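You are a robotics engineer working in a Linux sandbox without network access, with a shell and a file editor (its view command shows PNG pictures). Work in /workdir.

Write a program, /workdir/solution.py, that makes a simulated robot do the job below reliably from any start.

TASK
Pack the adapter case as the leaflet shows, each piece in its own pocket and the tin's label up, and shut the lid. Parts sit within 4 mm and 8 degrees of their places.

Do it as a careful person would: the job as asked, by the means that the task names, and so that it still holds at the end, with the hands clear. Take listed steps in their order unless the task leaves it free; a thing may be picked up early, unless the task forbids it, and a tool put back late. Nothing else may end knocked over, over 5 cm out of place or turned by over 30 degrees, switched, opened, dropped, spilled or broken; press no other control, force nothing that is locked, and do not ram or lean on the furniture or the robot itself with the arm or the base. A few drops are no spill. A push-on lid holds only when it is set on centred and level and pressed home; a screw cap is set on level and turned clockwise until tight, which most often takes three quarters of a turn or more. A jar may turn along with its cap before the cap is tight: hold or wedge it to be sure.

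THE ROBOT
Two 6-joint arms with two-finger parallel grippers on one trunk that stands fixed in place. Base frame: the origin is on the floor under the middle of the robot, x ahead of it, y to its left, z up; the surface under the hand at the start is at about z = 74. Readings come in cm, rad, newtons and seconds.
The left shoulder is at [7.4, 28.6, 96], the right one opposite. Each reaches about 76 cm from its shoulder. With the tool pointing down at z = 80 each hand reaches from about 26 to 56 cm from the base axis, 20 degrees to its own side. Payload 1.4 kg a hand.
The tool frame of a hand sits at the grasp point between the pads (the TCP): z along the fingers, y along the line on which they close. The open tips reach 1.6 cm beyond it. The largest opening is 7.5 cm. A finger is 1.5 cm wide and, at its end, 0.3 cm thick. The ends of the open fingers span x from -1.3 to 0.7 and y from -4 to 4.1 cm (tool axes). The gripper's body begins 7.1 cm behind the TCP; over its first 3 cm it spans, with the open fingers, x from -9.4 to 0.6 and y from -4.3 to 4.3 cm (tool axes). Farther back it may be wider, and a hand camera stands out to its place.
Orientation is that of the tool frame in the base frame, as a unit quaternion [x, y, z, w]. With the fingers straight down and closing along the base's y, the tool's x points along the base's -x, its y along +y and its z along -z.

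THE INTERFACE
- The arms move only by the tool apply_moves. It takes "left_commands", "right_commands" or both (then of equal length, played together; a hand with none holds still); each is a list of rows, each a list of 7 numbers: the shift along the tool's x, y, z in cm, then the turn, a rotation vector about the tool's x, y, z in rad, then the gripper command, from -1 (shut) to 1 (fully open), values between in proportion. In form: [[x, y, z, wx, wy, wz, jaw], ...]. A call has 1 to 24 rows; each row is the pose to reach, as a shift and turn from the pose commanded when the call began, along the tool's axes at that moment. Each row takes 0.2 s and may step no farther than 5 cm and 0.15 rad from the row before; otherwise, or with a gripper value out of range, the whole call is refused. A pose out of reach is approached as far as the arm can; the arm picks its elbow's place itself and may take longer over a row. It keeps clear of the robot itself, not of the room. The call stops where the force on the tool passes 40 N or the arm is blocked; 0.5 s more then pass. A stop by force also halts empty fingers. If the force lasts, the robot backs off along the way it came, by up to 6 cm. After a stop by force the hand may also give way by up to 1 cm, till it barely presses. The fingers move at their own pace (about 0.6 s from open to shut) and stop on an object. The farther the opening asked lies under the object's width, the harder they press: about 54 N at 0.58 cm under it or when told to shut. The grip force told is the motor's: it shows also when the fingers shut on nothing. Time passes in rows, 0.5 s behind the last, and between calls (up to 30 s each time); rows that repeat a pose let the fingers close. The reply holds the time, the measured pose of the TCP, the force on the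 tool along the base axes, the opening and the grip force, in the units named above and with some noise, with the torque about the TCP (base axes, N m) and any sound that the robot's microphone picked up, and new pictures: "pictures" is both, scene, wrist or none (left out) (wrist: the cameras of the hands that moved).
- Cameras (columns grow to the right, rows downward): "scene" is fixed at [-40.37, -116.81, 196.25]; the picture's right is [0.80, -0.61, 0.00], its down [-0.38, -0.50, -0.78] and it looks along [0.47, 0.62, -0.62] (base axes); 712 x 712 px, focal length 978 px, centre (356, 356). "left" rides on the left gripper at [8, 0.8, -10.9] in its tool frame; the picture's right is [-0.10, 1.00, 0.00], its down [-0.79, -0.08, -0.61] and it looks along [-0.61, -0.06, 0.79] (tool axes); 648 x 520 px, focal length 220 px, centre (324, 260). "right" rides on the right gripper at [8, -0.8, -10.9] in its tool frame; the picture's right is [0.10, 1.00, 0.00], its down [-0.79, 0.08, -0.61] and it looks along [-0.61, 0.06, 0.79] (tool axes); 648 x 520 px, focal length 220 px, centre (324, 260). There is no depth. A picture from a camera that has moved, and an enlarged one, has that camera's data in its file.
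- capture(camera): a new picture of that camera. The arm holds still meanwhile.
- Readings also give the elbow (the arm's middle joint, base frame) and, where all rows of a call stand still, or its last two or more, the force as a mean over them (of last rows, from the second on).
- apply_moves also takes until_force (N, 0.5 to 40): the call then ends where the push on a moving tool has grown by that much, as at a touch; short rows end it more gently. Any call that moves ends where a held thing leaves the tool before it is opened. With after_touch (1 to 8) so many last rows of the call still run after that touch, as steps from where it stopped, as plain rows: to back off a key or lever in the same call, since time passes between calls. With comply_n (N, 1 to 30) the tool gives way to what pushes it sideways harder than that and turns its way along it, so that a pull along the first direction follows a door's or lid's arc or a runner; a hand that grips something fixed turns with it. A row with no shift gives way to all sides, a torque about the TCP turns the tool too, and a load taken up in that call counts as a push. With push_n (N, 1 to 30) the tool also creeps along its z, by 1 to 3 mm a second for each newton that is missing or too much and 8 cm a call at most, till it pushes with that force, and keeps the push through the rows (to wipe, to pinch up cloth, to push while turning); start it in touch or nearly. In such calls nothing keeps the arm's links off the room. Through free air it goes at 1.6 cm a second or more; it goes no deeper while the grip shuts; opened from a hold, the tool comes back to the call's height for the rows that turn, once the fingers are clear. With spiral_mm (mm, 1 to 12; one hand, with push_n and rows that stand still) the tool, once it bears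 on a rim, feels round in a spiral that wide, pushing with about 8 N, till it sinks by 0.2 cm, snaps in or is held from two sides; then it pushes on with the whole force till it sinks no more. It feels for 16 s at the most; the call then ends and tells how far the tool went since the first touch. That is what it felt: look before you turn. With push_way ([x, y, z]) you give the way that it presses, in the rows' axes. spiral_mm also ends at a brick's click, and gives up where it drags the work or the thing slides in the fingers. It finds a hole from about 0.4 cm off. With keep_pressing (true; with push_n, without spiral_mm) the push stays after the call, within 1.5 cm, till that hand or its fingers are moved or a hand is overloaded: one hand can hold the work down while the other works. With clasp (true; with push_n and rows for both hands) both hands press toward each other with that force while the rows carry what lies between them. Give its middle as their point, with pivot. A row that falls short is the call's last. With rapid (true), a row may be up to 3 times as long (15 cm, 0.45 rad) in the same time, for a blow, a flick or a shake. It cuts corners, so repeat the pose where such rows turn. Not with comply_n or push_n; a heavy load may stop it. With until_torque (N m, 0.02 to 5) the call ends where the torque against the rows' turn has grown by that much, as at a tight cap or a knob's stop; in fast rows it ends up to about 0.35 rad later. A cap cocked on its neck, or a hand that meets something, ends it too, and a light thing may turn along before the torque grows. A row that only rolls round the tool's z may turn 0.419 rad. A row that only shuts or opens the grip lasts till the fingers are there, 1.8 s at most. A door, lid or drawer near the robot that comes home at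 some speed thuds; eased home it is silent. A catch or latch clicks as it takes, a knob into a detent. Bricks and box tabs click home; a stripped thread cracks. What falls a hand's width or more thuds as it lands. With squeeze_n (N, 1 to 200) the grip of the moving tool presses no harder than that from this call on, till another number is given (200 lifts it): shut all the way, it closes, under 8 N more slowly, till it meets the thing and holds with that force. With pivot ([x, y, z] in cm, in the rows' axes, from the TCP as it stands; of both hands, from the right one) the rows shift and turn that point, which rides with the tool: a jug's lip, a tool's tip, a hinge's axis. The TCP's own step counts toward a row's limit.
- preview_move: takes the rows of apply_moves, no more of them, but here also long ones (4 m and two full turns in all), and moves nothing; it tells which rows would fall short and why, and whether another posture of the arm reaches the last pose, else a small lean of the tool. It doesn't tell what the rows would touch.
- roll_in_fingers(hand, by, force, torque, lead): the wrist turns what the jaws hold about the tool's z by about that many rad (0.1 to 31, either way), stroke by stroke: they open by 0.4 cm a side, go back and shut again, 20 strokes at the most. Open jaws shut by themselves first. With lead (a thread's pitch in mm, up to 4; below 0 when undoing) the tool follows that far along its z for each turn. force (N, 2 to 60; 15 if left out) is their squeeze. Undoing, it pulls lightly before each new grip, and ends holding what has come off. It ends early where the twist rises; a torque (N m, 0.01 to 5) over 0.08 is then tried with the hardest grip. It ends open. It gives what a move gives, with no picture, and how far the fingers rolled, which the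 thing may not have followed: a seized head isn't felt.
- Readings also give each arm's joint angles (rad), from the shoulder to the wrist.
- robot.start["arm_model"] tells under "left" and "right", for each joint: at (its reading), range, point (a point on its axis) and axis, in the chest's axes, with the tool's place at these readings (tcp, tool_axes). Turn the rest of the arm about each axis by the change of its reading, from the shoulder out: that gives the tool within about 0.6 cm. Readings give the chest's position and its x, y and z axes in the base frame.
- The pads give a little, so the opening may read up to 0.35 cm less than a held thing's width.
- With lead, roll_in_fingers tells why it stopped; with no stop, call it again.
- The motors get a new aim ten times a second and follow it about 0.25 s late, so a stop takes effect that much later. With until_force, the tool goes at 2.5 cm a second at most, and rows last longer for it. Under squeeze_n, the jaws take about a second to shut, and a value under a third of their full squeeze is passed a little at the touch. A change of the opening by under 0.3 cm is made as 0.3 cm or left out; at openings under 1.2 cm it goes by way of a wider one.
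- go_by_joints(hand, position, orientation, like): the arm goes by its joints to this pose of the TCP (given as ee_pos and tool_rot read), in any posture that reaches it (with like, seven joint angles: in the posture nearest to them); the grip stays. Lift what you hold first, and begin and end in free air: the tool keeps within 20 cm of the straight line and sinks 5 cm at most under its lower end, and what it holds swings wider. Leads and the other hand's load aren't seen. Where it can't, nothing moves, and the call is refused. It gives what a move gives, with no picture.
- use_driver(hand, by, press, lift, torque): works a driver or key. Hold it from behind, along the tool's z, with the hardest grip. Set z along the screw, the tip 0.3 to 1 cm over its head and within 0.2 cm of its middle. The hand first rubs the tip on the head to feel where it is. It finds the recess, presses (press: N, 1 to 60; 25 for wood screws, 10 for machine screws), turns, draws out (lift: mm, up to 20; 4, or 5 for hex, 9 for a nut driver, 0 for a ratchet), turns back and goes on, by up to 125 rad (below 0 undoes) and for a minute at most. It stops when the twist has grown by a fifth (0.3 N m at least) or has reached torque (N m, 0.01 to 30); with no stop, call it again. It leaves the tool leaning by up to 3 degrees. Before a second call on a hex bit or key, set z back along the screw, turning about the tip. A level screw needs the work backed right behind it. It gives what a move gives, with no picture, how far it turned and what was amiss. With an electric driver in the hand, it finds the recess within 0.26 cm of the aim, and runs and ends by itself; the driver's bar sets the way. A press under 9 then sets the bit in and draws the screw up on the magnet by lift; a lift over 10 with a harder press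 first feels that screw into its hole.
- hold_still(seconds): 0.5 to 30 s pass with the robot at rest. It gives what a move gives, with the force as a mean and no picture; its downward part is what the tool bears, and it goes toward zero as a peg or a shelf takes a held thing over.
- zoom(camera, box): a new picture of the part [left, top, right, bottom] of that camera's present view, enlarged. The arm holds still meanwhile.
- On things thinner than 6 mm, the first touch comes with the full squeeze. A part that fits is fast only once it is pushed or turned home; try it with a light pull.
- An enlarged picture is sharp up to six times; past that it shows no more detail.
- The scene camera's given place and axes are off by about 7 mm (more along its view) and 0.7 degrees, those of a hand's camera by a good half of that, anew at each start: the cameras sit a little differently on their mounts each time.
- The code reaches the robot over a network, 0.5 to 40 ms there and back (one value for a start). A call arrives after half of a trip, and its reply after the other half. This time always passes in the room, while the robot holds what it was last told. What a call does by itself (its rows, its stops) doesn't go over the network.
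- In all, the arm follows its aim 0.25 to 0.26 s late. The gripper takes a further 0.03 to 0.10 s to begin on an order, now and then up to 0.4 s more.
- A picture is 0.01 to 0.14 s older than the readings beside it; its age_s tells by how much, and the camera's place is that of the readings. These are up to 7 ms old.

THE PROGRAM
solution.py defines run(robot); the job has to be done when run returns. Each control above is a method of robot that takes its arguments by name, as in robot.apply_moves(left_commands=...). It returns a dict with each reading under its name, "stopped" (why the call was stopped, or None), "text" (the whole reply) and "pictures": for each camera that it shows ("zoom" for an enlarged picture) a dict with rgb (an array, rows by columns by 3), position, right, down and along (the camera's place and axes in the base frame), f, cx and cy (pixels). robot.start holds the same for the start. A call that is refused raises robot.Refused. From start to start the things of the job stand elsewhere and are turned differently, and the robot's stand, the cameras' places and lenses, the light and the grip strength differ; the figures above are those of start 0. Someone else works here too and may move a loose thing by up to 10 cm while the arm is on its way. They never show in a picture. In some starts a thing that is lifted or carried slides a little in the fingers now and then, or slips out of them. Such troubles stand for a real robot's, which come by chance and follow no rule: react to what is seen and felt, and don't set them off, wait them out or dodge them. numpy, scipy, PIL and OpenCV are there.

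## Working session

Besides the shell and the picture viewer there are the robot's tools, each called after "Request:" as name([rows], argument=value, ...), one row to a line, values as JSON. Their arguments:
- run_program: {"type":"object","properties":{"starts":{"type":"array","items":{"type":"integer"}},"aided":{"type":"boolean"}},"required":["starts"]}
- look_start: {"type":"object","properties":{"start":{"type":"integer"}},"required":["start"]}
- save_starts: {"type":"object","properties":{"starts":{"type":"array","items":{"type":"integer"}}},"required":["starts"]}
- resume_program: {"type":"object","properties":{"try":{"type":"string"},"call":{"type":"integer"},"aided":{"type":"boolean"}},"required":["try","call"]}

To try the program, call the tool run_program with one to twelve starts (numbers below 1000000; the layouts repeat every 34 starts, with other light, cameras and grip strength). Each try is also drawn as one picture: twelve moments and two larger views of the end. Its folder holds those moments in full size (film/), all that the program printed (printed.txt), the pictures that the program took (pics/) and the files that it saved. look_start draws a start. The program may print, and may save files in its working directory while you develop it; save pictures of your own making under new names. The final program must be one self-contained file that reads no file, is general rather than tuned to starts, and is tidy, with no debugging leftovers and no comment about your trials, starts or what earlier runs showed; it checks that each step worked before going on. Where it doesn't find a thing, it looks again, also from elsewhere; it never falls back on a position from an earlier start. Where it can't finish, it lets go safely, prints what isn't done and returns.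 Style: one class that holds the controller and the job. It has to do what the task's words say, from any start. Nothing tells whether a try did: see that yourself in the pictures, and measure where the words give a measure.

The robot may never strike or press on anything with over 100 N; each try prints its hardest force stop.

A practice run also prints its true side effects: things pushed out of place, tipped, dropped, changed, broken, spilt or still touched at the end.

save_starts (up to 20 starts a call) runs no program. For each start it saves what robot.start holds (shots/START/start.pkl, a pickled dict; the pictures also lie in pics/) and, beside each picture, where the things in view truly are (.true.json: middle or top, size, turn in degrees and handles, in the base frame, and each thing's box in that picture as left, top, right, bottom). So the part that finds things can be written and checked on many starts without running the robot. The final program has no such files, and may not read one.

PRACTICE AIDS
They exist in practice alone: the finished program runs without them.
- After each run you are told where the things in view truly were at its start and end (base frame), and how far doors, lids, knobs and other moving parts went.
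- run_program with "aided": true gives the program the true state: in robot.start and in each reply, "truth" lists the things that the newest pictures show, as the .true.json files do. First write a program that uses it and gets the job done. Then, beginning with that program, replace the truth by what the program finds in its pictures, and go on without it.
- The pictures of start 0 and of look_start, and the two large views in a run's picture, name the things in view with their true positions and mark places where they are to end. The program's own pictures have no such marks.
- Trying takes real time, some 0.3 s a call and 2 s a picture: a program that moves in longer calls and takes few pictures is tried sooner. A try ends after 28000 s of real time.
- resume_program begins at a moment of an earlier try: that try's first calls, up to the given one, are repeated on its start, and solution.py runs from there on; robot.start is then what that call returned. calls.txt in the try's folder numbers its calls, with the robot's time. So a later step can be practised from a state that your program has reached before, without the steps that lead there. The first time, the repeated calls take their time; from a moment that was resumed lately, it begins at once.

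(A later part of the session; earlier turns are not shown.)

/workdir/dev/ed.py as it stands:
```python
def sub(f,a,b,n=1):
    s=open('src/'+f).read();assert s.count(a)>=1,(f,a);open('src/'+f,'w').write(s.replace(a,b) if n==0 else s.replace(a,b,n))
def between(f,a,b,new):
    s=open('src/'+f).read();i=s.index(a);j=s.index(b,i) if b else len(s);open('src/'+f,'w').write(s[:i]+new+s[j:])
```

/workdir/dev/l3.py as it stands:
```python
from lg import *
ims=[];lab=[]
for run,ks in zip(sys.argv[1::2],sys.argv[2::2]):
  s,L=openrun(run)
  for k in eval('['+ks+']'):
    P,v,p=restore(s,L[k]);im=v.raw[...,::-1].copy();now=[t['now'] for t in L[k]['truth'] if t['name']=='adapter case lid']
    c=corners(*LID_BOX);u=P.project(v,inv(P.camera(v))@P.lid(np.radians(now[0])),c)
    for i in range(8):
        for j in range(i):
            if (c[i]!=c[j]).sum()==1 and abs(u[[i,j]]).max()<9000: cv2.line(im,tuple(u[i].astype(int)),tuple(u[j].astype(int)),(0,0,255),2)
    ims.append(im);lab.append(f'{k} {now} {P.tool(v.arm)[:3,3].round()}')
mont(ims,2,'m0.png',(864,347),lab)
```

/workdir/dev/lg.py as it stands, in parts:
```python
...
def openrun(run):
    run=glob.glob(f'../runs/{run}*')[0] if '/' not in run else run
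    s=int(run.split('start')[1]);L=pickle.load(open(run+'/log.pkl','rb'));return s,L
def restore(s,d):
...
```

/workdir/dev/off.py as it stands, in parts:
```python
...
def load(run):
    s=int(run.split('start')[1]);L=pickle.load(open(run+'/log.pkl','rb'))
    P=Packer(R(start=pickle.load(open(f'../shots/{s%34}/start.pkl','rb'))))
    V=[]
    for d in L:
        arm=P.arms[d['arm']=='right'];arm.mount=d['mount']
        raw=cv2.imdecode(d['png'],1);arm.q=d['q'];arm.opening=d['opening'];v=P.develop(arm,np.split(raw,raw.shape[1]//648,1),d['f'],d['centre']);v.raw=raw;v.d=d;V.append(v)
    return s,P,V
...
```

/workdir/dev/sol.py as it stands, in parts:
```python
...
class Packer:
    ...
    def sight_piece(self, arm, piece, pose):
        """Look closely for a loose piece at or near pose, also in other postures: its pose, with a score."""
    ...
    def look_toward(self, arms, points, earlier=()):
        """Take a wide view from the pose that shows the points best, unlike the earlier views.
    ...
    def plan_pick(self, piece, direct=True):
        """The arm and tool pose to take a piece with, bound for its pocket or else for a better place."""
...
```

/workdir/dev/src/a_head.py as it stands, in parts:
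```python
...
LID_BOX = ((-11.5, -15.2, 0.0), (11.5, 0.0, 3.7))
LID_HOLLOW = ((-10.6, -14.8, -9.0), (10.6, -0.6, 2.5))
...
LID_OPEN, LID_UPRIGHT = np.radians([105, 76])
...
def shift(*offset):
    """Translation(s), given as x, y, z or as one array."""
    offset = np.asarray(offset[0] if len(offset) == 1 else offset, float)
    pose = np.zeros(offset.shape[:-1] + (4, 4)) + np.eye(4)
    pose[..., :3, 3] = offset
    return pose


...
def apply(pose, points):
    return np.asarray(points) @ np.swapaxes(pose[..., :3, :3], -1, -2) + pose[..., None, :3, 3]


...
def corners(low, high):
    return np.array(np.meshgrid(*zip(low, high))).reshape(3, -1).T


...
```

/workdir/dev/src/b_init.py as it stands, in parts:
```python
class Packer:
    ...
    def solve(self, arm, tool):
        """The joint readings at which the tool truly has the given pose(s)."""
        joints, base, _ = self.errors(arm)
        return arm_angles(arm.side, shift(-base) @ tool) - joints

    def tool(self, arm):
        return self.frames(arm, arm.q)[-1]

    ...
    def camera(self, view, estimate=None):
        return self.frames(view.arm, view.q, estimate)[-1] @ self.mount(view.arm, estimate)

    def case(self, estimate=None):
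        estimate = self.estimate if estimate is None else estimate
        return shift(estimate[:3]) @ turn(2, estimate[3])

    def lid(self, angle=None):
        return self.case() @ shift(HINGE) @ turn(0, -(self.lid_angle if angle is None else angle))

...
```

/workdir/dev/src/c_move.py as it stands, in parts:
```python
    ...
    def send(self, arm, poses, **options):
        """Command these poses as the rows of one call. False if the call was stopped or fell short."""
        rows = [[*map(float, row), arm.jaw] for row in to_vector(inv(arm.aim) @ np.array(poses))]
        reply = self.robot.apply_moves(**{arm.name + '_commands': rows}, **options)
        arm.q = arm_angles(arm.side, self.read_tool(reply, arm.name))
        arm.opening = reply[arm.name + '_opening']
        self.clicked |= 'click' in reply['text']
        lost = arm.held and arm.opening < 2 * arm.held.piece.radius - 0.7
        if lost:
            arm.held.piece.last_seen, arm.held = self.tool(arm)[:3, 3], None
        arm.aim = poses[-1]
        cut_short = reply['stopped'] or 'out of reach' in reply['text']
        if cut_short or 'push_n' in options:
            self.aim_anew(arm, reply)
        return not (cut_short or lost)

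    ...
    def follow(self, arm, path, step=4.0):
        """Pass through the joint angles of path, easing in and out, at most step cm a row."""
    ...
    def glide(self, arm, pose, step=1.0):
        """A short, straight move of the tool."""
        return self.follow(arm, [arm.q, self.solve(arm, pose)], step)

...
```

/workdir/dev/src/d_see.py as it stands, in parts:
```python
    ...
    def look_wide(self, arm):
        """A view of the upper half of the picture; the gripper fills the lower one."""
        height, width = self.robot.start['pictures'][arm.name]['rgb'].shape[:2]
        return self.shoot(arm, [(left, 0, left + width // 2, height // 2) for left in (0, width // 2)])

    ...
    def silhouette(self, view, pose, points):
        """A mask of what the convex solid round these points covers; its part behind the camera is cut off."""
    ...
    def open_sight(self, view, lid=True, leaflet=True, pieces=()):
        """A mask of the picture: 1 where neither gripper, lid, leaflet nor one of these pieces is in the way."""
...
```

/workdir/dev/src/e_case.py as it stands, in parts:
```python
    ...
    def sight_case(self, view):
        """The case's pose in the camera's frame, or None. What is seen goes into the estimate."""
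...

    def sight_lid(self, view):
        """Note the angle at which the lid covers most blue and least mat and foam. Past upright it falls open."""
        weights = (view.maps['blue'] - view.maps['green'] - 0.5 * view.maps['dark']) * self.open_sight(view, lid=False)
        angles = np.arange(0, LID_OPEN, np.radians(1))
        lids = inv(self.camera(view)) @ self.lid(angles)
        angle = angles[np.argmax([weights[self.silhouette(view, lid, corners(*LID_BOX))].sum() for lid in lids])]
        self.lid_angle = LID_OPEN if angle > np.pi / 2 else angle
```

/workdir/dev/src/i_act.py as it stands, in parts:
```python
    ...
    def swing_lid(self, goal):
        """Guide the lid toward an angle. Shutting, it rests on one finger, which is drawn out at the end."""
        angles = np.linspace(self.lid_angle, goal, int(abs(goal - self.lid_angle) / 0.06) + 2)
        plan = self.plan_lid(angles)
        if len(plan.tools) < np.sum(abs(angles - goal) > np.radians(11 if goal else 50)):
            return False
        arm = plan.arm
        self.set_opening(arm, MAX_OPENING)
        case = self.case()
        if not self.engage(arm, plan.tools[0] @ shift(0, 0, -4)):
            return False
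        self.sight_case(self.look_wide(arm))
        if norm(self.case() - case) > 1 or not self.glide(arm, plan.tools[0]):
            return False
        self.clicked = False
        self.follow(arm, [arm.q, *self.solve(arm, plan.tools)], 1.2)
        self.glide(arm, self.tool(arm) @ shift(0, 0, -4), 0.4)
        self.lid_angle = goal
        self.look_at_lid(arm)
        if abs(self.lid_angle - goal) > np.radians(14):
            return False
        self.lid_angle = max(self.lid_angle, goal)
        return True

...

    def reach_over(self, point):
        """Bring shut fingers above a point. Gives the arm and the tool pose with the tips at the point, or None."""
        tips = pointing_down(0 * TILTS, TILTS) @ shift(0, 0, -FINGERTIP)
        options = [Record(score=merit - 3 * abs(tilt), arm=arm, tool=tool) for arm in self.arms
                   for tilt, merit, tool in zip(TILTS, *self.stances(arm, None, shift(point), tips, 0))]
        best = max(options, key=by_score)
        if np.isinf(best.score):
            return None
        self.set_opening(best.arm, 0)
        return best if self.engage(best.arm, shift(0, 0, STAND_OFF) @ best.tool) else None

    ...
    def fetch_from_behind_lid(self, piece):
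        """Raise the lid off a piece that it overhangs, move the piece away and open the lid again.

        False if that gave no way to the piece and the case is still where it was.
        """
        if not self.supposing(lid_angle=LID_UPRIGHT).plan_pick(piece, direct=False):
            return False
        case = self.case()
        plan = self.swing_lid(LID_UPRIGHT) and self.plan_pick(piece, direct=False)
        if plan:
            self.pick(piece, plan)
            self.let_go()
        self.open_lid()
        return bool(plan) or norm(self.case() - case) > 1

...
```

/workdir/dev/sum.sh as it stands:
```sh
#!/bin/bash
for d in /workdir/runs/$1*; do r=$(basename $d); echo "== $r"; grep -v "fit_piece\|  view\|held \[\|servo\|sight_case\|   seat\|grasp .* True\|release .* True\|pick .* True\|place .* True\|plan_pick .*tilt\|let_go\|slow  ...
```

```bash
cd /workdir/dev; python - <<'E'
from ed import *
between('e_case.py','    def sight_lid',None,'''    def sight_lid(self, view):
        """Note the angle at which the lid's shell covers most blue and least mat. Past upright it falls open."""
        sight = self.open_sight(view, lid=False)

        def score(lid):
            whole = self.silhouette(view, lid, corners(*LID_BOX))
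            inside = self.silhouette(view, lid, corners(*LID_HOLLOW) * [1, 1, 0]) & (inv(lid)[2, 3] < 0)
            blue, green = view.maps['blue'], view.maps['green']
            return (sight * (whole * (blue - green) + (whole & ~inside) * (blue - 0.3))).sum()

        angles = np.arange(0, LID_OPEN, np.radians(1))
        angle = angles[np.argmax([score(lid) for lid in inv(self.camera(view)) @ self.lid(angles)])]
        self.lid_angle = LID_OPEN if angle > np.pi / 2 else angle

''')
between('i_act.py','        self.sight_case(self.look_wide(arm))\n        if norm(self.case() - case) > 1 or','    def reach_over','''        view = self.look_wide(arm)
        self.sight_case(view)
        self.sight_lid(view)
        as_planned = norm(self.case() - case) < 1 and abs(self.lid_angle - angles[0]) < np.radians(6)
        if not (as_planned and self.glide(arm, plan.tools[0])):
            return False
        self.clicked = False
        self.follow(arm, [arm.q, *self.solve(arm, plan.tools)], 1.2)
        self.glide(arm, self.tool(arm) @ shift(0, 0, -4), 0.4)
        self.lid_angle = goal
        if goal:
            self.sight_lid(self.look_wide(arm))
        else:
            self.look_at_lid(arm)
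        return abs(self.lid_angle - goal) < np.radians(14)

    def look_at_lid(self, arm):
        view = self.look_toward([arm], apply(self.lid(), corners(*LID_BOX)))
        if view:
            self.sight_lid(view)

''')
sub('c_move.py',"cut_short = reply['stopped'] or 'out of reach' in reply['text']","cut_short = reply['stopped'] or 'out of reach' in reply['text'] or 'leant on' in reply['text']")
sub('c_move.py','False if the call was stopped or fell short.','False if the arm was stopped, fell short or leant.')
sub('i_act.py','''        plan = self.swing_lid(LID_UPRIGHT) and self.plan_pick(piece, direct=False)
        if plan:
''','''        plan = self.swing_lid(LID_UPRIGHT) and self.plan_pick(piece, direct=False)
        if plan:
''')
E
./build.sh hook_log.py; grep -n "leant" ../runs/0*/trace.txt | cut -d: -f1 | uniq -c; cat > l7.py <<'E'
from lg import *
bad=[];t=time.time();D=pickle.load(open('lids2.pkl','rb'))
for run,s,k,kind,now,d in D[::3]:
    P,v,p=restore(s,d)
    if kind=='pre': P.sight_case(v)
    t=time.time();P.sight_lid(v);t=time.time()-t
    if abs(np.degrees(P.lid_angle)-now)>3: bad.append((run,k,kind,now,np.degrees(P.lid_angle).round()))
print(bad,t)
E
python l7.py
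```

```text
1797 ../solution.py
      4 ../runs/028_start46/trace.txt
     78 ../runs/031_start80/trace.txt
[] 0.2820096015930176
```

Request:
run_program(starts=[114,67,40,55], aided=true)

```text
start 114: the program ran to its end; ended at 1048 s after 563 calls; force stops 2, the hardest at 40 N; side effects: none; picture: runs/032_start114/film.png
truly, at the start (base frame, cm): adapter case middle [50.2, 4.4, 75.3], turned 92.0 degrees; large pilot ring middle [60.1, 38.4, 75.1], turned -99.0 degrees; large drive hub middle [32.6, 21.8, 76.1], turned 174.0 degrees; small pilot ring middle [50.9, 28.3, 75.1], turned -7.0 degrees; small drive hub middle [67.0, 30.7, 75.9], turned 50.0 degrees; red injector sleeve middle [55.0, -13.9, 75.6], turned -72.0 degrees; yellow injector sleeve middle [28.1, -23.4, 75.6], turned 69.0 degrees; purple injector sleeve middle [36.1, -11.8, 75.6], turned -42.0 degrees; blue injector sleeve middle [34.3, 3.0, 75.6], turned -50.0 degrees; brass adapter middle [49.7, -12.2, 76.1], turned -53.0 degrees; brass adapter middle [23.6, -2.6, 76.1], turned -141.0 degrees; seal tin middle [24.7, 25.6, 75.3], turned 119.0 degrees; adapter case lid middle [38.0, 3.9, 83.3], turned to 105.0 degrees (shut 0.0, open 105.0); leaflet middle [72.0, -14.1, 87.3], turned -97.0 degrees; o-ring carton middle [36.5, -49.5, 74.8], turned -96.0 degrees
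truly, at the end (base frame, cm): adapter case middle [50.2, 4.4, 75.3], turned 92.0 degrees; large drive hub middle [47.5, -2.6, 77.1], turned -131.0 degrees; small pilot ring middle [54.1, -2.3, 76.1], turned -42.0 degrees; small drive hub middle [54.1, -2.2, 76.9], turned 7.0 degrees; red injector sleeve middle [46.6, 3.1, 76.4], turned -2.0 degrees; purple injector sleeve middle [46.4, 9.6, 76.4], turned 27.0 degrees; blue injector sleeve middle [46.3, 13.1, 76.4], turned 141.0 degrees; brass adapter middle [53.8, 3.1, 76.9], turned -36.0 degrees; brass adapter middle [53.7, 6.3, 76.9], turned -2.0 degrees; seal tin middle [53.4, 11.8, 76.3], turned -133.0 degrees; o-ring carton middle [36.5, -49.5, 74.8], turned -96.0 degrees; nozzle carton middle [45.5, -49.5, 74.9], turned -82.0 degrees; brown mailer left inner wall middle [33.0, -61.9, 74.1], turned to -0.0 degrees (shut 90.0, open 0.0); brown mailer left wall top middle [33.0, -65.0, 74.1], turned to -0.0 degrees (shut 90.0, open 0.0); brown mailer left outer wall middle [33.0, -68.2, 74.1], turned to -0.0 degrees (shut 90.0, open 0.0); brown mailer left front ear middle [25.1, -69.3, 74.1], turned to -0.0 degrees (shut 90.0, open 0.0)
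truly, parts that move: adapter case lid turns from 0 (shut) to 105 (open) degrees: 105 at the start, -0 to 105 on the way, -0 at the end; brown mailer left inner wall turns from 90 (shut) to 0 (open) degrees: -0 at the start, -0 to -0 on the way, -0 at the end; brown mailer left wall top turns from 90 (shut) to 0 (open) degrees: -0 at the start, -0 to -0 on the way, -0 at the end; brown mailer left outer wall turns from 90 (shut) to 0 (open) degrees: -0 at the start, -0 to -0 on the way, -0 at the end; brown mailer left front ear turns from 90 (shut) to 0 (open) degrees: -0 at the start, -0 to -0 on the way, -0 at the end

start 67: the program ran to its end; ended at 2805 s after 1853 calls; force stops 0; side effects: none; picture: runs/032_start67/film.png
truly, at the start (base frame, cm): adapter case middle [39.5, -3.3, 75.3], turned -173.0 degrees; large pilot ring middle [49.7, 41.5, 75.1], turned -82.0 degrees; large drive hub middle [46.5, 13.4, 76.1], turned 19.0 degrees; small pilot ring middle [24.5, 28.3, 75.1], turned 110.0 degrees; small drive hub middle [37.4, 12.7, 75.9], turned -8.0 degrees; red injector sleeve middle [23.0, -10.8, 75.6], turned -125.0 degrees; purple injector sleeve middle [45.2, -27.0, 75.6], turned -105.0 degrees; blue injector sleeve middle [39.8, -30.4, 75.6], turned -20.0 degrees; brass adapter middle [63.0, -6.2, 76.1], turned 177.0 degrees; brass adapter middle [56.9, -3.3, 76.1], turned 41.0 degrees; seal tin middle [62.2, 5.8, 75.3], turned 137.0 degrees; adapter case lid middle [40.9, -15.4, 83.3], turned to 105.0 degrees (shut 0.0, open 105.0)
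truly, at the end (base frame, cm): adapter case middle [39.5, -3.3, 75.3], turned -173.0 degrees; large pilot ring middle [46.6, -5.5, 76.1], turned 179.0 degrees; large drive hub middle [46.5, -5.5, 77.1], turned 33.0 degrees; small pilot ring middle [45.8, 1.2, 76.1], turned 131.0 degrees; small drive hub middle [45.8, 1.2, 76.9], turned -17.0 degrees; red injector sleeve middle [41.1, -6.8, 76.4], turned -44.0 degrees; yellow injector sleeve middle [50.4, -32.2, 75.6], turned 79.0 degrees; purple injector sleeve middle [46.4, -28.2, 75.6], turned -173.0 degrees; blue injector sleeve middle [38.8, -32.1, 75.6], turned -119.0 degrees; brass adapter middle [37.3, 0.1, 76.9], turned 132.0 degrees; brass adapter middle [40.6, 0.4, 76.9], turned 61.0 degrees; seal tin middle [31.8, -0.7, 76.3], turned 98.0 degrees; o-ring carton middle [36.5, -59.5, 74.8], turned -96.0 degrees; nozzle carton middle [45.5, -59.5, 74.9], turned -82.0 degrees; brown mailer left inner wall middle [33.0, -71.9, 74.1], turned to -0.0 degrees (shut 90.0, open 0.0); adapter case lid middle [40.5, -11.8, 84.7], turned to 76.9 degrees (shut 0.0, open 105.0)
truly, parts that move: adapter case lid turns from 0 (shut) to 105 (open) degrees: 105 at the start, 76.7 to 105 on the way, 76.9 at the end; brown mailer left inner wall turns from 90 (shut) to 0 (open) degrees: -0 at the start, -0 to -0 on the way, -0 at the end; brown mailer left wall top turns from 90 (shut) to 0 (open) degrees: -0 at the start, -0 to -0 on the way, -0 at the end; brown mailer left outer wall turns from 90 (shut) to 0 (open) degrees: -0 at the start, -0 to -0 on the way, -0 at the end
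Not done: yellow sleeve not packed, purple sleeve not packed, blue sleeve not packed, lid not shut

start 40: the program ran to its end; ended at 723 s after 403 calls; force stops 0; side effects: none; picture: runs/032_start40/film.png
truly, at the start (base frame, cm): adapter case middle [58.5, 6.5, 75.3], turned -81.0 degrees; large pilot ring middle [55.3, 27.5, 75.1], turned -104.0 degrees; large drive hub middle [41.9, 23.1, 76.1], turned 169.0 degrees; small pilot ring middle [33.2, 29.7, 75.1], turned 44.0 degrees; small drive hub middle [53.7, 36.9, 75.9], turned -74.0 degrees; red injector sleeve middle [42.4, -11.4, 75.6], turned -77.0 degrees; yellow injector sleeve middle [23.4, -15.0, 75.6], turned 68.0 degrees; purple injector sleeve middle [47.3, -34.9, 75.6], turned 159.0 degrees; blue injector sleeve middle [44.2, -19.5, 75.6], turned 45.0 degrees; brass adapter middle [38.1, -29.5, 76.1], turned -153.0 degrees; brass adapter middle [33.5, -10.4, 76.1], turned 14.0 degrees; seal tin middle [29.1, -0.3, 75.3], turned -142.0 degrees; adapter case lid middle [70.5, 8.4, 83.3], turned to 105.0 degrees (shut 0.0, open 105.0)
truly, at the end (base frame, cm): adapter case middle [58.7, 6.6, 75.3], turned -82.0 degrees; large drive hub middle [60.6, 13.8, 77.1], turned 178.0 degrees; small pilot ring middle [54.0, 12.8, 76.1], turned 22.0 degrees; small drive hub middle [53.9, 12.9, 76.9], turned -73.0 degrees; red injector sleeve middle [62.0, 8.3, 76.4], turned -17.0 degrees; yellow injector sleeve middle [62.5, 5.2, 76.4], turned 99.0 degrees; purple injector sleeve middle [63.0, 1.9, 76.4], turned -133.0 degrees; blue injector sleeve middle [63.5, -1.7, 76.4], turned 83.0 degrees; brass adapter middle [55.0, 7.5, 76.9], turned -122.0 degrees; brass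 adapter middle [55.4, 4.3, 76.9], turned 22.0 degrees; seal tin middle [56.3, -1.1, 76.3], turned -127.0 degrees; o-ring carton middle [36.5, -59.5, 74.8], turned -96.0 degrees; yellow square plug middle [24.0, 67.3, 74.8], turned 180.0 degrees; blue square plug middle [29.0, 67.3, 74.8], turned 180.0 degrees; red square plug middle [34.0, 67.3, 74.8], turned 180.0 degrees; nozzle carton middle [45.5, -59.5, 74.9], turned -82.0 degrees
truly, parts that move: adapter case lid turns from 0 (shut) to 105 (open) degrees: 105 at the start, -0 to 105 on the way, -0 at the end; brown mailer left inner wall turns from 90 (shut) to 0 (open) degrees: -0 at the start, -0 to -0 on the way, -0 at the end; brown mailer left outer wall turns from 90 (shut) to 0 (open) degrees: -0 at the start, -0 to -0 on the way, -0 at the end

start 55: the program ran to its end; ended at 644 s after 349 calls; force stops 0; side effects: none; picture: runs/032_start55/film.png
truly, at the start (base frame, cm): adapter case middle [48.9, 13.1, 75.3], turned 161.0 degrees; large pilot ring middle [64.2, 32.2, 75.1], turned 48.0 degrees; large drive hub middle [27.2, -5.2, 76.1], turned 59.0 degrees; small pilot ring middle [27.9, 13.8, 75.1], turned 135.0 degrees; small drive hub middle [38.8, 45.7, 75.9], turned -109.0 degrees; red injector sleeve middle [36.3, -10.7, 75.6], turned 137.0 degrees; yellow injector sleeve middle [33.1, -33.5, 75.6], turned -57.0 degrees; purple injector sleeve middle [38.7, -24.7, 75.6], turned 146.0 degrees; blue injector sleeve middle [29.0, -27.8, 75.6], turned 28.0 degrees; brass adapter middle [39.6, -5.3, 76.1], turned -35.0 degrees; brass adapter middle [46.2, -13.7, 76.1], turned 134.0 degrees; seal tin middle [49.9, 33.2, 75.3], turned -63.0 degrees; adapter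 case lid middle [45.0, 1.6, 83.3], turned to 105.0 degrees (shut 0.0, open 105.0); leaflet middle [68.0, -23.7, 87.3], turned -99.0 degrees
truly, at the end (base frame, cm): adapter case middle [48.9, 13.1, 75.3], turned 161.0 degrees; large drive hub middle [54.3, 8.2, 77.1], turned 85.0 degrees; small pilot ring middle [56.5, 14.5, 76.1], turned -169.0 degrees; small drive hub middle [56.5, 14.5, 76.9], turned -150.0 degrees; red injector sleeve middle [48.9, 9.3, 76.4], turned -174.0 degrees; yellow injector sleeve middle [46.0, 10.3, 76.4], turned -7.0 degrees; purple injector sleeve middle [42.8, 11.4, 76.4], turned -179.0 degrees; blue injector sleeve middle [39.3, 12.6, 76.4], turned 68.0 degrees; brass adapter middle [48.4, 17.1, 76.9], turned -31.0 degrees; brass adapter middle [51.5, 16.1, 76.9], turned 162.0 degrees; seal tin middle [42.9, 18.8, 76.3], turned -105.0 degrees; o-ring carton middle [31.5, -54.5, 74.8], turned -96.0 degrees; nozzle carton middle [40.5, -54.5, 74.9], turned -82.0 degrees; brown mailer left inner wall middle [28.0, -66.9, 74.1], turned to -0.0 degrees (shut 90.0, open 0.0); brown mailer left wall top middle [28.0, -70.0, 74.1], turned to -0.0 degrees (shut 90.0, open 0.0); blue square plug middle [24.0, 72.3, 74.8], turned 180.0 degrees
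truly, parts that move: adapter case lid turns from 0 (shut) to 105 (open) degrees: 105 at the start, -0 to 105 on the way, -0 at the end; brown mailer left inner wall turns from 90 (shut) to 0 (open) degrees: -0 at the start, -0 to -0 on the way, -0 at the end; brown mailer left wall top turns from 90 (shut) to 0 (open) degrees: -0 at the start, -0 to -0 on the way, -0 at the end
```

```bash
cd /workdir/dev; ./sum.sh 032 45
```

```text
== 032_start114
survey [] True 71.3s
pick ['large ring'] False 22.1s
find_case_again ['left'] True 6.2s
pick ['large ring'] False 7.4s
find_case_again ['left'] True 5.8s
!! 85.0 apply_moves stopped in row 3 (left hand): the force on the tool passed its limit at 40 N (the rea
pick ['large ring'] False 10.8s
!! 89.6 apply_moves stopped in row 12 (left hand): the force on the tool passed its limit at 40 N (the re
engage ['left'] False 3.5s
find_case_again ['left'] True 8.1s
pick ['purple sleeve'] False 27.6s
find_case_again ['left'] True 12.6s
plan_pick ['blue sleeve'] None 0.2s
plan_lid [] ('left', 10, 10, (11.57)) 0.6s
sight_lid [] (None, (105.0)) 0.4s
sight_lid [] (None, (78.0)) 0.6s
swing_lid [] True 25.1s
pick ['blue sleeve'] False 36.8s
plan_lid [] ('left', 9, 9, (10.57)) 0.4s
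sight_lid [] (None, (76.0)) 0.6s
sight_lid [] (None, (105.0)) 0.4s
swing_lid [] True 23.5s
fetch_from_behind_lid ['blue sleeve'] True 87.0s
plan_pick ['blue sleeve'] None 0.1s
plan_lid [] ('left', 10, 10, (11.57)) 0.4s
sight_lid [] (None, (105.0)) 0.4s
sight_lid [] (None, (78.0)) 0.4s
swing_lid [] True 18.5s
plan_rest ['left'] ('tilt 0', ([26. , 4. , 75.6]), 'up 1.00') 0.3s
set_down ['left'] True 11.0s
plan_lid [] ('left', 9, 9, (10.57)) 0.5s
sight_lid [] (None, (76.0)) 0.4s
sight_lid [] (None, (105.0)) 0.9s
swing_lid [] True 14.9s
fetch_from_behind_lid ['blue sleeve'] True 66.0s
place ['left'] False 76.5s
find_case_again ['left'] True 8.2s
inspect [] True 33.0s
plan_lid [] ('left', 26, 32, (25.27)) 0.9s
sight_lid [] (None, (105.0)) 0.8s
sight_lid [] (None, (0.0)) 0.4s
swing_lid [] True 30.8s
shut_lid [] True 30.8s
== 032_start40
survey [] True 73.2s
TRUTH moved small drive hub [53.7 36.9 75.9] [51.4 32.4 75.9] 0
pick ['small hub'] False 7.0s
find_case_again ['left'] True 5.2s
pick_out ['small hub'] ('0.66', ([51.1, 32.1, 75.8]), '1.00') 3.8s
search ['small hub'] True 8.5s
inspect [] True 25.5s
plan_lid [] ('left', 30, 32, (29.59)) 0.8s
sight_lid [] (None, (105.0)) 0.6s
!! 709.5 apply_moves None ['heard: click']
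sight_lid [] (None, (0.0)) 0.4s
swing_lid [] True 42.9s
shut_lid [] True 42.9s
== 032_start55
survey [] True 100.2s
inspect [] True 26.7s
plan_lid [] ('left', 30, 32, (31.17)) 0.8s
sight_lid [] (None, (105.0)) 0.5s
!! 634.6 apply_moves None ['heard: click']
sight_lid [] (None, (0.0)) 0.5s
swing_lid [] True 30.1s
shut_lid [] True 30.1s
== 032_start67
survey [] True 73.1s
plan_pick ['yellow sleeve'] None 0.1s
plan_lid [] ('right', 10, 10, (11.57)) 0.4s
sight_lid [] (None, (105.0)) 0.3s
sight_lid [] (None, (79.0)) 0.2s
swing_lid [] True 20.6s
pick ['yellow sleeve'] False 27.1s
plan_lid [] ('right', 9, 9, (10.57)) 0.7s
sight_lid [] (None, (68.0)) 0.6s
swing_lid [] False 7.2s
plan_lid [] ('right', 12, 12, (13.57)) 0.7s
sight_lid [] (None, (78.0)) 0.4s
swing_lid [] False 5.4s
plan_lid [] ('right', 9, 9, (10.57)) 0.4s
sight_lid [] (None, (68.0)) 0.5s
swing_lid [] False 5.1s
fetch_from_behind_lid ['yellow sleeve'] True 66.1s
plan_rest ['right'] ('tilt 35', ([ 50. , -24. , 75.6]), 'up 1.00') 0.3s
set_down ['right'] True 14.3s
plan_rest ['right'] ('tilt 0', ([ 50. , -24. , 75.6]), 'up 1.00') 0.5s
set_down ['right'] True 10.5s
plan_rest ['right'] ('tilt 0', ([ 50. , -24. , 75.6]), 'up 1.00') 0.4s
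set_down ['right'] True 13.0s
plan_rest ['right'] ('tilt 1', ([ 50. , -24. , 75.6]), 'up 1.00') 0.3s
set_down ['right'] True 16.9s
plan_rest ['right'] ('tilt 15', ([ 50. , -24. , 75.6]), 'up 1.00') 0.3s
set_down ['right'] True 17.5s
plan_rest ['right'] ('tilt 0', ([ 50. , -24. , 75.6]), 'up 1.00') 0.4s
set_down ['right'] True 20.1s
plan_rest ['right'] ('tilt 0', ([ 50. , -24. , 75.6]), 'up 1.00') 0.4s
set_down ['right'] True 17.2s
plan_rest ['right'] ('tilt 35', ([ 50. , -24. , 75.6]), 'up 1.00') 0.4s
set_down ['right'] True 13.8s
plan_rest ['right'] ('tilt 22', ([ 50. , -24. , 75.6]), 'up 1.00') 0.3s
set_down ['right'] True 13.6s
plan_rest ['right'] ('tilt 8', ([ 50. , -24. , 75.6]), 'up 1.00') 0.3s
set_down ['right'] True 11.3s
plan_rest ['right'] ('tilt 0', ([ 46. , -28. , 75.6]), 'up 1.00') 0.3s
set_down ['right'] True 10.5s
plan_rest ['right'] ('tilt 0', ([ 46. , -28. , 75.6]), 'up 1.00') 0.5s
set_down ['right'] True 12.8s
plan_rest ['right'] ('tilt 0', ([ 46. , -28. , 75.6]), 'up 1.00') 0.6s
set_down ['right'] True 15.3s
plan_rest ['right'] ('tilt 22', ([ 46. , -28. , 75.6]), 'up 1.00') 0.5s
set_down ['right'] True 13.7s
```

```bash
cd /workdir/dev; grep -B1 "sight_lid" ../runs/032_start67/trace.txt | grep view | head -5; ks=$(grep -B1 "sight_lid" ../runs/032_start67/trace.txt | grep view | awk '{print $2}' | head -4 | paste -sd,); python l3.py 032_start67 $ks;  sed -n '/survey/,/pick .* True/p' ../runs/032_start114/trace.txt | grep -v "fit_piece" | cut -c1-200 | head -50
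```

```text
  view 53 wide None right 286.2
  view 54 wide None right 295.3
  view 60 wide None right 327.3
  view 62 wide None right 333.6
   survey [] True 71.3s
   plan_pick ['large ring'] ('left', 'tilt 0', array([59.8, 37.8, 76.6])) 0.2s
  view 8 pick large ring left 56.4
   pick ['large ring'] False 22.1s
  view 9 wide None left 62.2
   find_case_again ['left'] True 6.2s
   plan_pick ['large ring'] ('left', 'tilt 15', array([61.5, 38.1, 77.5])) 0.1s
  view 10 pick large ring left 68.1
   pick ['large ring'] False 7.4s
  view 11 wide None left 74.3
   find_case_again ['left'] True 5.8s
   plan_pick ['large ring'] ('left', 'tilt 1', array([60.2, 37.9, 76.2])) 0.1s
  view 12 pick large ring left 82.4
   !! 85.0 apply_moves stopped in row 3 (left hand): the force on the tool passed its limit at 40 N (the readings are from after the stop); the commanded pose is now the measured one ['stops so far: 1
   !! 85.7 go_by_joints None ['stops so far: 1, the hardest at 40 N']
   !! 86.6 apply_moves None ['stops so far: 1, the hardest at 40 N']
   pick ['large ring'] False 10.8s
   !! 89.6 apply_moves stopped in row 12 (left hand): the force on the tool passed its limit at 40 N (the readings are from after the stop); the commanded pose is now the measured one ['stops so far: 
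   !! 90.3 go_by_joints None ['stops so far: 2, the hardest at 40 N']
   engage ['left'] False 3.5s
   !! 94.3 apply_moves None ['stops so far: 2, the hardest at 40 N']
  view 13 wide None left 94.3
   find_case_again ['left'] True 8.1s
   plan_pick ['large ring'] ('left', 'tilt 47', array([60.2, 37.9, 76. ])) 0.3s
   !! 95.7 apply_moves None ['stops so far: 2, the hardest at 40 N']
   !! 99.4 apply_moves None ['stops so far: 2, the hardest at 40 N']
  view 14 pick large ring left 99.4
   !! 100.8 apply_moves None ['stops so far: 2, the hardest at 40 N']
   !! 102.5 apply_moves None ['stops so far: 2, the hardest at 40 N']
   !! 103.2 apply_moves None ['stops so far: 2, the hardest at 40 N']
   !! 103.9 apply_moves None ['stops so far: 2, the hardest at 40 N']
   !! 104.6 apply_moves None ['stops so far: 2, the hardest at 40 N']
  view 15 pick large ring left 104.6
   !! 105.6 apply_moves None ['stops so far: 2, the hardest at 40 N']
  view 16 pick large ring left 105.6
   !! 107.1 apply_moves None ['stops so far: 2, the hardest at 40 N']
   grasp ['left', 'large ring'] True 1.3s
   !! 108.6 apply_moves None ['stops so far: 2, the hardest at 40 N']
  view 17 check_hold large ring left 108.6
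     held [ 0.64 -0.02  1.39] -46.7 op 5.92
   pick ['large ring'] True 18.0s
```

View /workdir/dev/m0.png

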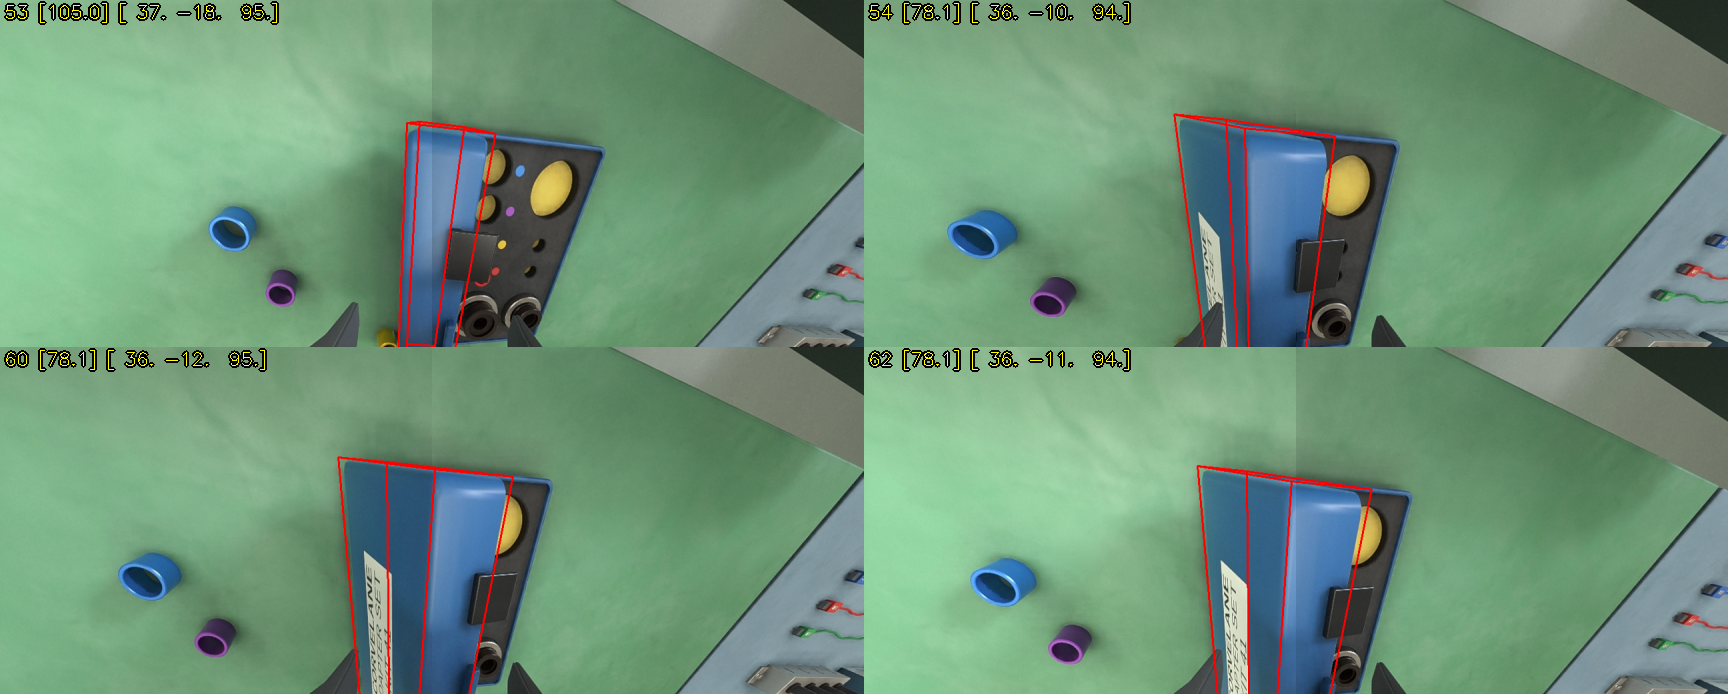

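```bash
cd /workdir/dev; python lg.py 032_start114 8,10,12,14,15,16,9,13; python - <<'E'
from lg import *
s,L=openrun('032_start114')
for k in range(7,17):
    P,v,p=restore(s,L[k]);a=v.arm
    print(k,L[k]['tag'],a.name,L[k]['q'],P.tool(a)[:3,3],'est',P.estimate[:3],np.degrees(P.estimate[a.errors][:6]),'ring',None if P.pieces[0].pose is None else P.pieces[0].pose[:3,3],P.leaflet[:2,3])
E
grep -n "fit_piece" ../runs/032_start114/trace.txt | head -12
```

```text
13:   fit_piece ['large ring'] 0.14 0.2s
14:   fit_piece ['large ring'] 0.55 0.2s
20:   fit_piece ['large ring'] 0.26 0.2s
21:   fit_piece ['large ring'] 0.64 0.2s
27:   fit_piece ['large ring'] 0.66 0.3s
28:   fit_piece ['large ring'] 0.66 0.3s
43:   fit_piece ['large ring'] 0.59 0.2s
44:   fit_piece ['large ring'] 0.06 0.1s
51:   fit_piece ['large ring'] 0.62 0.1s
54:   fit_piece ['large ring'] 0.63 0.1s
59:   fit_piece ['large ring'] 0.58 0.2s
65:   fit_piece ['large ring'] 0.69 0.2sTraceback (most recent call last):
  File "<stdin>", line 5, in <module>
TypeError: 'NoneType' object is not subscriptable
```

View /workdir/dev/m0.png

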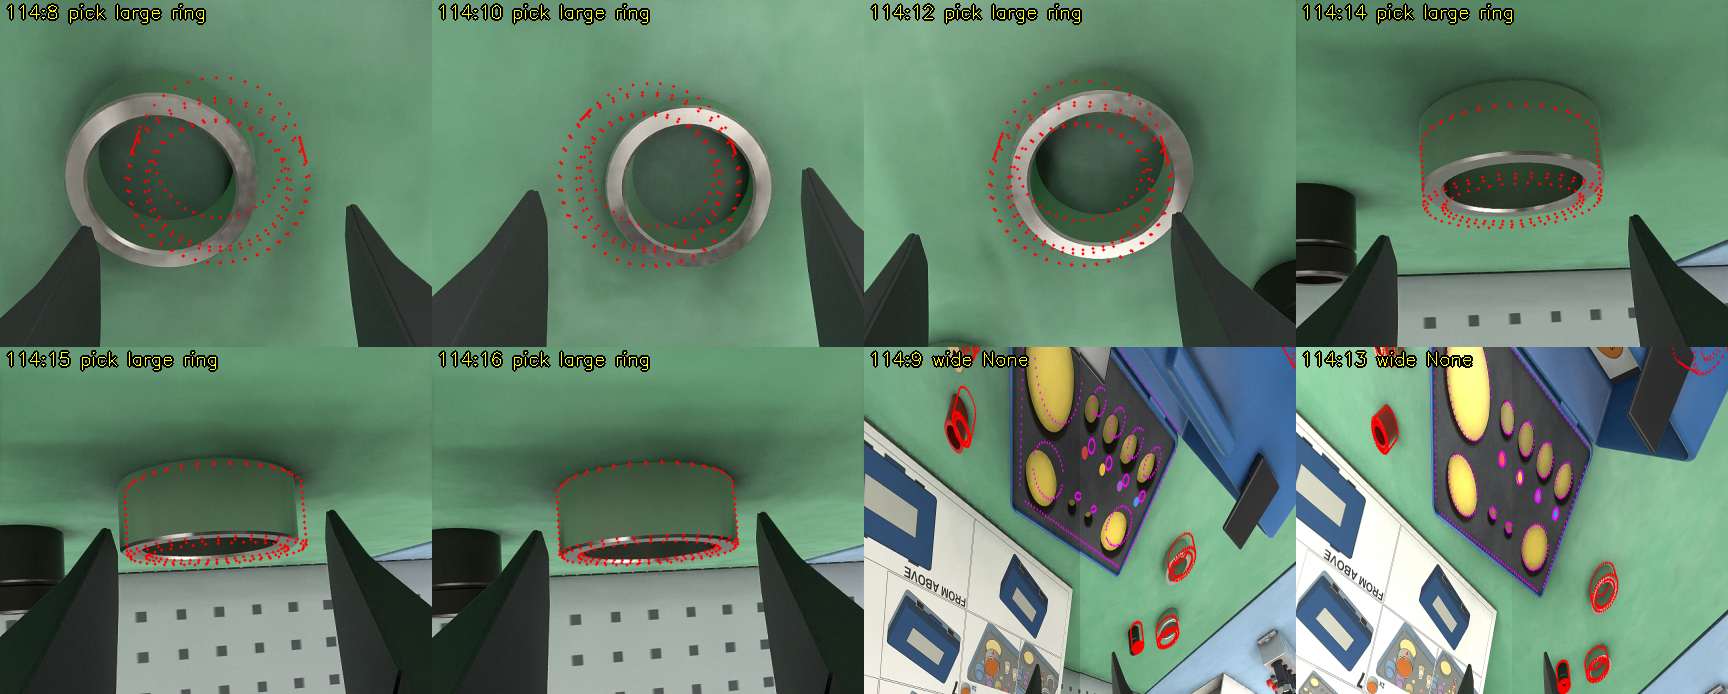

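```bash
cd /workdir/dev; python - <<'E'
from lg import *
s,L=openrun('032_start114')
for k in range(8,17):
    P,v,p=restore(s,L[k]);a=v.arm
    print(k,L[k]['tag'],a.name,L[k]['q'],P.tool(a)[:3,3],'est',P.estimate[:3],np.degrees(P.estimate[a.errors][:6]),'ring',None if P.pieces[0].pose is None else P.pieces[0].pose[:3,3])
# smallest elbow angles in all logs
for run in sorted(glob.glob('../runs/028*')+glob.glob('../runs/03[12]*')):
    s,L=openrun(run);e=np.array([d['q'][2] for d in L]);print(run[8:],np.sort(e)[:8],(e<0.7).sum())
E
grep -n "pick \['purple sleeve'\] False" -B22 ../runs/032_start114/trace.txt | grep -v "!!" | cut -c1-150; grep -n "pick \['blue sleeve'\] False" -B32 ../runs/032_start114/trace.txt | grep -v "!!" | cut -c1-150
```

```text
8 pick left [-0.27  1.17  0.71  1.14  1.53  1.68] [59.64 38.05 79.77] est [50.06  3.65 74.01] [0.29 0.59 0.49 6.   2.39 1.09] ring [59.8 37.8 75.1]
9 wide left [0.69 0.89 0.59 1.32 2.02 1.16] [49.54 -0.32 96.22] est [50.06  3.65 74.01] [0.29 0.59 0.49 6.   2.39 1.09] ring [61.59 37.89 75.96]
10 pick left [-0.33  1.09  0.87  0.99  1.29  1.75] [60.79 37.51 80.62] est [50.07  3.59 74.01] [ 0.3   1.23 -1.19  7.59  2.48  1.01] ring [61.59 37.89 75.96]
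11 wide left [0.69 0.91 0.54 1.3  2.01 1.16] [50.37 -0.9  96.45] est [50.07  3.59 74.01] [ 0.3   1.23 -1.19  7.59  2.48  1.01] ring [60.14 37.92 74.69]
12 pick left [-0.09  1.2   0.65  1.22  1.54 -1.82] [59.26 37.72 79.47] est [50.07  3.57 74.02] [ 0.35  1.13 -2.39  8.79  2.55  1.05] ring [60.14 37.92 74.69]
13 wide left [0.5  0.85 0.64 1.32 1.75 1.  ] [50.78  5.17 96.09] est [50.07  3.57 74.02] [ 0.35  1.13 -2.39  8.79  2.55  1.05] ring [60.86 38.08 74.67]
14 pick left [-0.16  0.67  1.87 -0.29  1.61  0.06] [58.96 37.45 78.26] est [50.07  3.55 74.02] [ 0.3   1.1  -2.7   9.01  2.58  0.97] ring [60.86 38.08 74.67]
15 pick left [-0.16  0.75  1.9  -0.45  1.6   0.05] [59.73 37.93 75.62] est [50.07  3.55 74.02] [ 0.3   1.1  -2.7   9.01  2.58  0.97] ring [60.28 38.02 74.31]
16 pick left [-0.16  0.75  1.9  -0.45  1.61  0.05] [59.74 37.65 75.54] est [50.07  3.55 74.02] [ 0.3   1.1  -2.7   9.01  2.58  0.97] ring [60.34 37.79 74.14]
028_start42 [0.64 0.64 0.68 0.68 0.68 0.68 0.69 0.69] 10
028_start46 [0.24 0.24 0.24 0.45 0.46 0.5  0.52 0.54] 23
028_start58 [0.5  0.51 0.52 0.54 0.54 0.73 0.75 0.78] 5
028_start62 [0.61 0.62 0.64 0.67 0.67 0.68 0.71 0.72] 6
028_start66 [0.69 0.73 0.76 0.76 0.76 0.76 0.77 0.78] 1
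028_start84 [0.53 0.55 0.56 0.59 0.76 0.76 0.77 0.77] 4
031_start76 [0.61 0.61 0.73 0.78 0.79 0.79 0.8  0.81] 2
031_start80 [0.61 0.62 0.63 0.64 0.64 0.66 0.67 0.68] 12
032_start114 [0.54 0.59 0.59 0.59 0.59 0.6  0.6  0.6 ] 21
032_start40 [0.73 0.74 0.76 0.76 0.81 0.82 0.82 0.82] 0
032_start55 [0.52 0.55 0.55 0.56 0.69 0.69 0.72 0.72] 6
032_start67 [0.72 0.72 0.74 0.76 0.76 0.77 0.77 0.77] 0
453-  view 82 pick purple sleeve left 473.8
454-   fit_piece ['purple sleeve'] 0.64 0.4s
455-   fit_piece ['purple sleeve'] 0.64 0.4s
461-  view 83 pick purple sleeve left 478.5
462-   fit_piece ['purple sleeve'] 0.65 0.2s
463-   fit_piece ['purple sleeve'] 0.65 0.2s
466-  view 84 pick purple sleeve left 480.5
467-   fit_piece ['purple sleeve'] 0.65 0.4s
468-   fit_piece ['purple sleeve'] 0.64 0.3s
475:   pick ['purple sleeve'] False 27.6s
574-   fit_piece ['blue sleeve'] 0.68 0.3s
578-  view 100 pick blue sleeve right 600.1
579-   fit_piece ['blue sleeve'] 0.67 0.4s
580-   fit_piece ['blue sleeve'] 0.67 0.4s
584-  view 101 pick blue sleeve right 603.3
585-   fit_piece ['blue sleeve'] 0.66 0.4s
586-   fit_piece ['blue sleeve'] 0.66 0.4s
589-  view 102 pick blue sleeve right 605.7
590-   fit_piece ['blue sleeve'] 0.68 0.3s
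591-   fit_piece ['blue sleeve'] 0.68 0.3s
597-  view 103 pick blue sleeve right 610.1
598-   fit_piece ['blue sleeve'] 0.67 0.2s
599-   fit_piece ['blue sleeve'] 0.67 0.2s
606:   pick ['blue sleeve'] False 36.8s
```

```bash
cd /workdir/dev; sed -n '452,476p' ../runs/032_start114/trace.txt | grep -v "stops so far[^']*'\]$" | cut -c1-250; python - <<'E'
from lg import *
for run,ks in (('032_start114',[82,83,84,99,100,101,102,103]),('032_start67',[55,56,57,58,59])):
  s,L=openrun(run)
  for k in ks:
    P,v,p=restore(s,L[k]);a=v.arm;P.look_at=lambda *x:v
    r=P.sight_piece(a,p,p.pose)
    print(k,L[k]['tag'],a.name,L[k]['q'],P.tool(a)[:3,3],'seen',r.pose[:3,3],'rel',(r.pose-P.tool(a))[:3,3],'lean %.1f'%np.degrees(np.arccos(r.pose[2,2])))
E
```

```text
  view 82 pick purple sleeve left 473.8
   fit_piece ['purple sleeve'] 0.64 0.4s
   fit_piece ['purple sleeve'] 0.64 0.4s
  view 83 pick purple sleeve left 478.5
   fit_piece ['purple sleeve'] 0.65 0.2s
   fit_piece ['purple sleeve'] 0.65 0.2s
  view 84 pick purple sleeve left 480.5
   fit_piece ['purple sleeve'] 0.65 0.4s
   fit_piece ['purple sleeve'] 0.64 0.3s
   pick ['purple sleeve'] False 27.6s
82 pick left [ 1.06  1.06  1.02  0.94  1.52 -1.7 ] [ 35.76 -12.9   77.27] seen [ 35.52 -12.98  75.92] rel [-0.23 -0.08 -1.35] lean 0.5
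83 pick left [ 1.07  1.06  1.03  0.93  1.52 -1.69] [ 35.59 -12.9   77.04] seen [ 35.67 -12.92  75.94] rel [ 0.08 -0.02 -1.09] lean 0.6
84 pick left [ 1.06  1.05  1.02  0.94  1.52 -1.69] [ 35.81 -12.92  77.54] seen [ 35.68 -12.83  75.9 ] rel [-0.13  0.09 -1.63] lean 0.5
99 pick right [ 0.91  0.91  1.22  1.06  1.54 -0.88] [34.28  2.19 80.31] seen [34.04  2.22 75.71] rel [-0.25  0.03 -4.6 ] lean 0.1
100 pick right [ 0.92  0.97  1.24  0.99  1.55 -0.88] [33.95  2.48 77.17] seen [34.01  2.16 75.76] rel [ 0.06 -0.32 -1.41] lean 0.1
101 pick right [ 0.92  0.96  1.26  0.97  1.55 -0.88] [33.93  2.38 77.15] seen [34.    2.17 75.77] rel [ 0.07 -0.21 -1.38] lean 0.1
102 pick right [ 0.92  0.96  1.26  0.98  1.55 -0.88] [33.98  2.38 77.17] seen [34.09  2.15 75.75] rel [ 0.11 -0.23 -1.43] lean 0.1
103 pick right [ 0.92  0.96  1.26  0.98  1.54 -0.88] [33.97  2.21 76.95] seen [34.1   2.13 75.76] rel [ 0.14 -0.08 -1.2 ] lean 0.0
55 pick right [0.06 1.13 0.95 1.17 1.1  1.14] [ 51.53 -16.08  80.3 ] seen [ 51.57 -15.68  75.56] rel [ 0.05  0.4  -4.74] lean 0.4
56 pick right [0.06 1.22 0.93 1.12 1.09 1.15] [ 51.68 -16.17  76.71] seen [ 51.62 -15.68  75.56] rel [-0.05  0.49 -1.15] lean 0.3
57 pick right [0.06 1.21 0.94 1.11 1.09 1.15] [ 51.79 -16.24  76.86] seen [ 51.62 -15.65  75.58] rel [-0.17  0.59 -1.29] lean 0.1
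58 pick right [0.06 1.21 0.93 1.12 1.09 1.15] [ 51.77 -16.21  76.87] seen [ 51.63 -15.6   75.56] rel [-0.14  0.61 -1.31] lean 0.1
59 pick right [0.06 1.21 0.93 1.12 1.09 1.15] [ 51.72 -16.07  76.89] seen [ 51.56 -15.47  75.58] rel [-0.16  0.6  -1.31] lean 0.1
```

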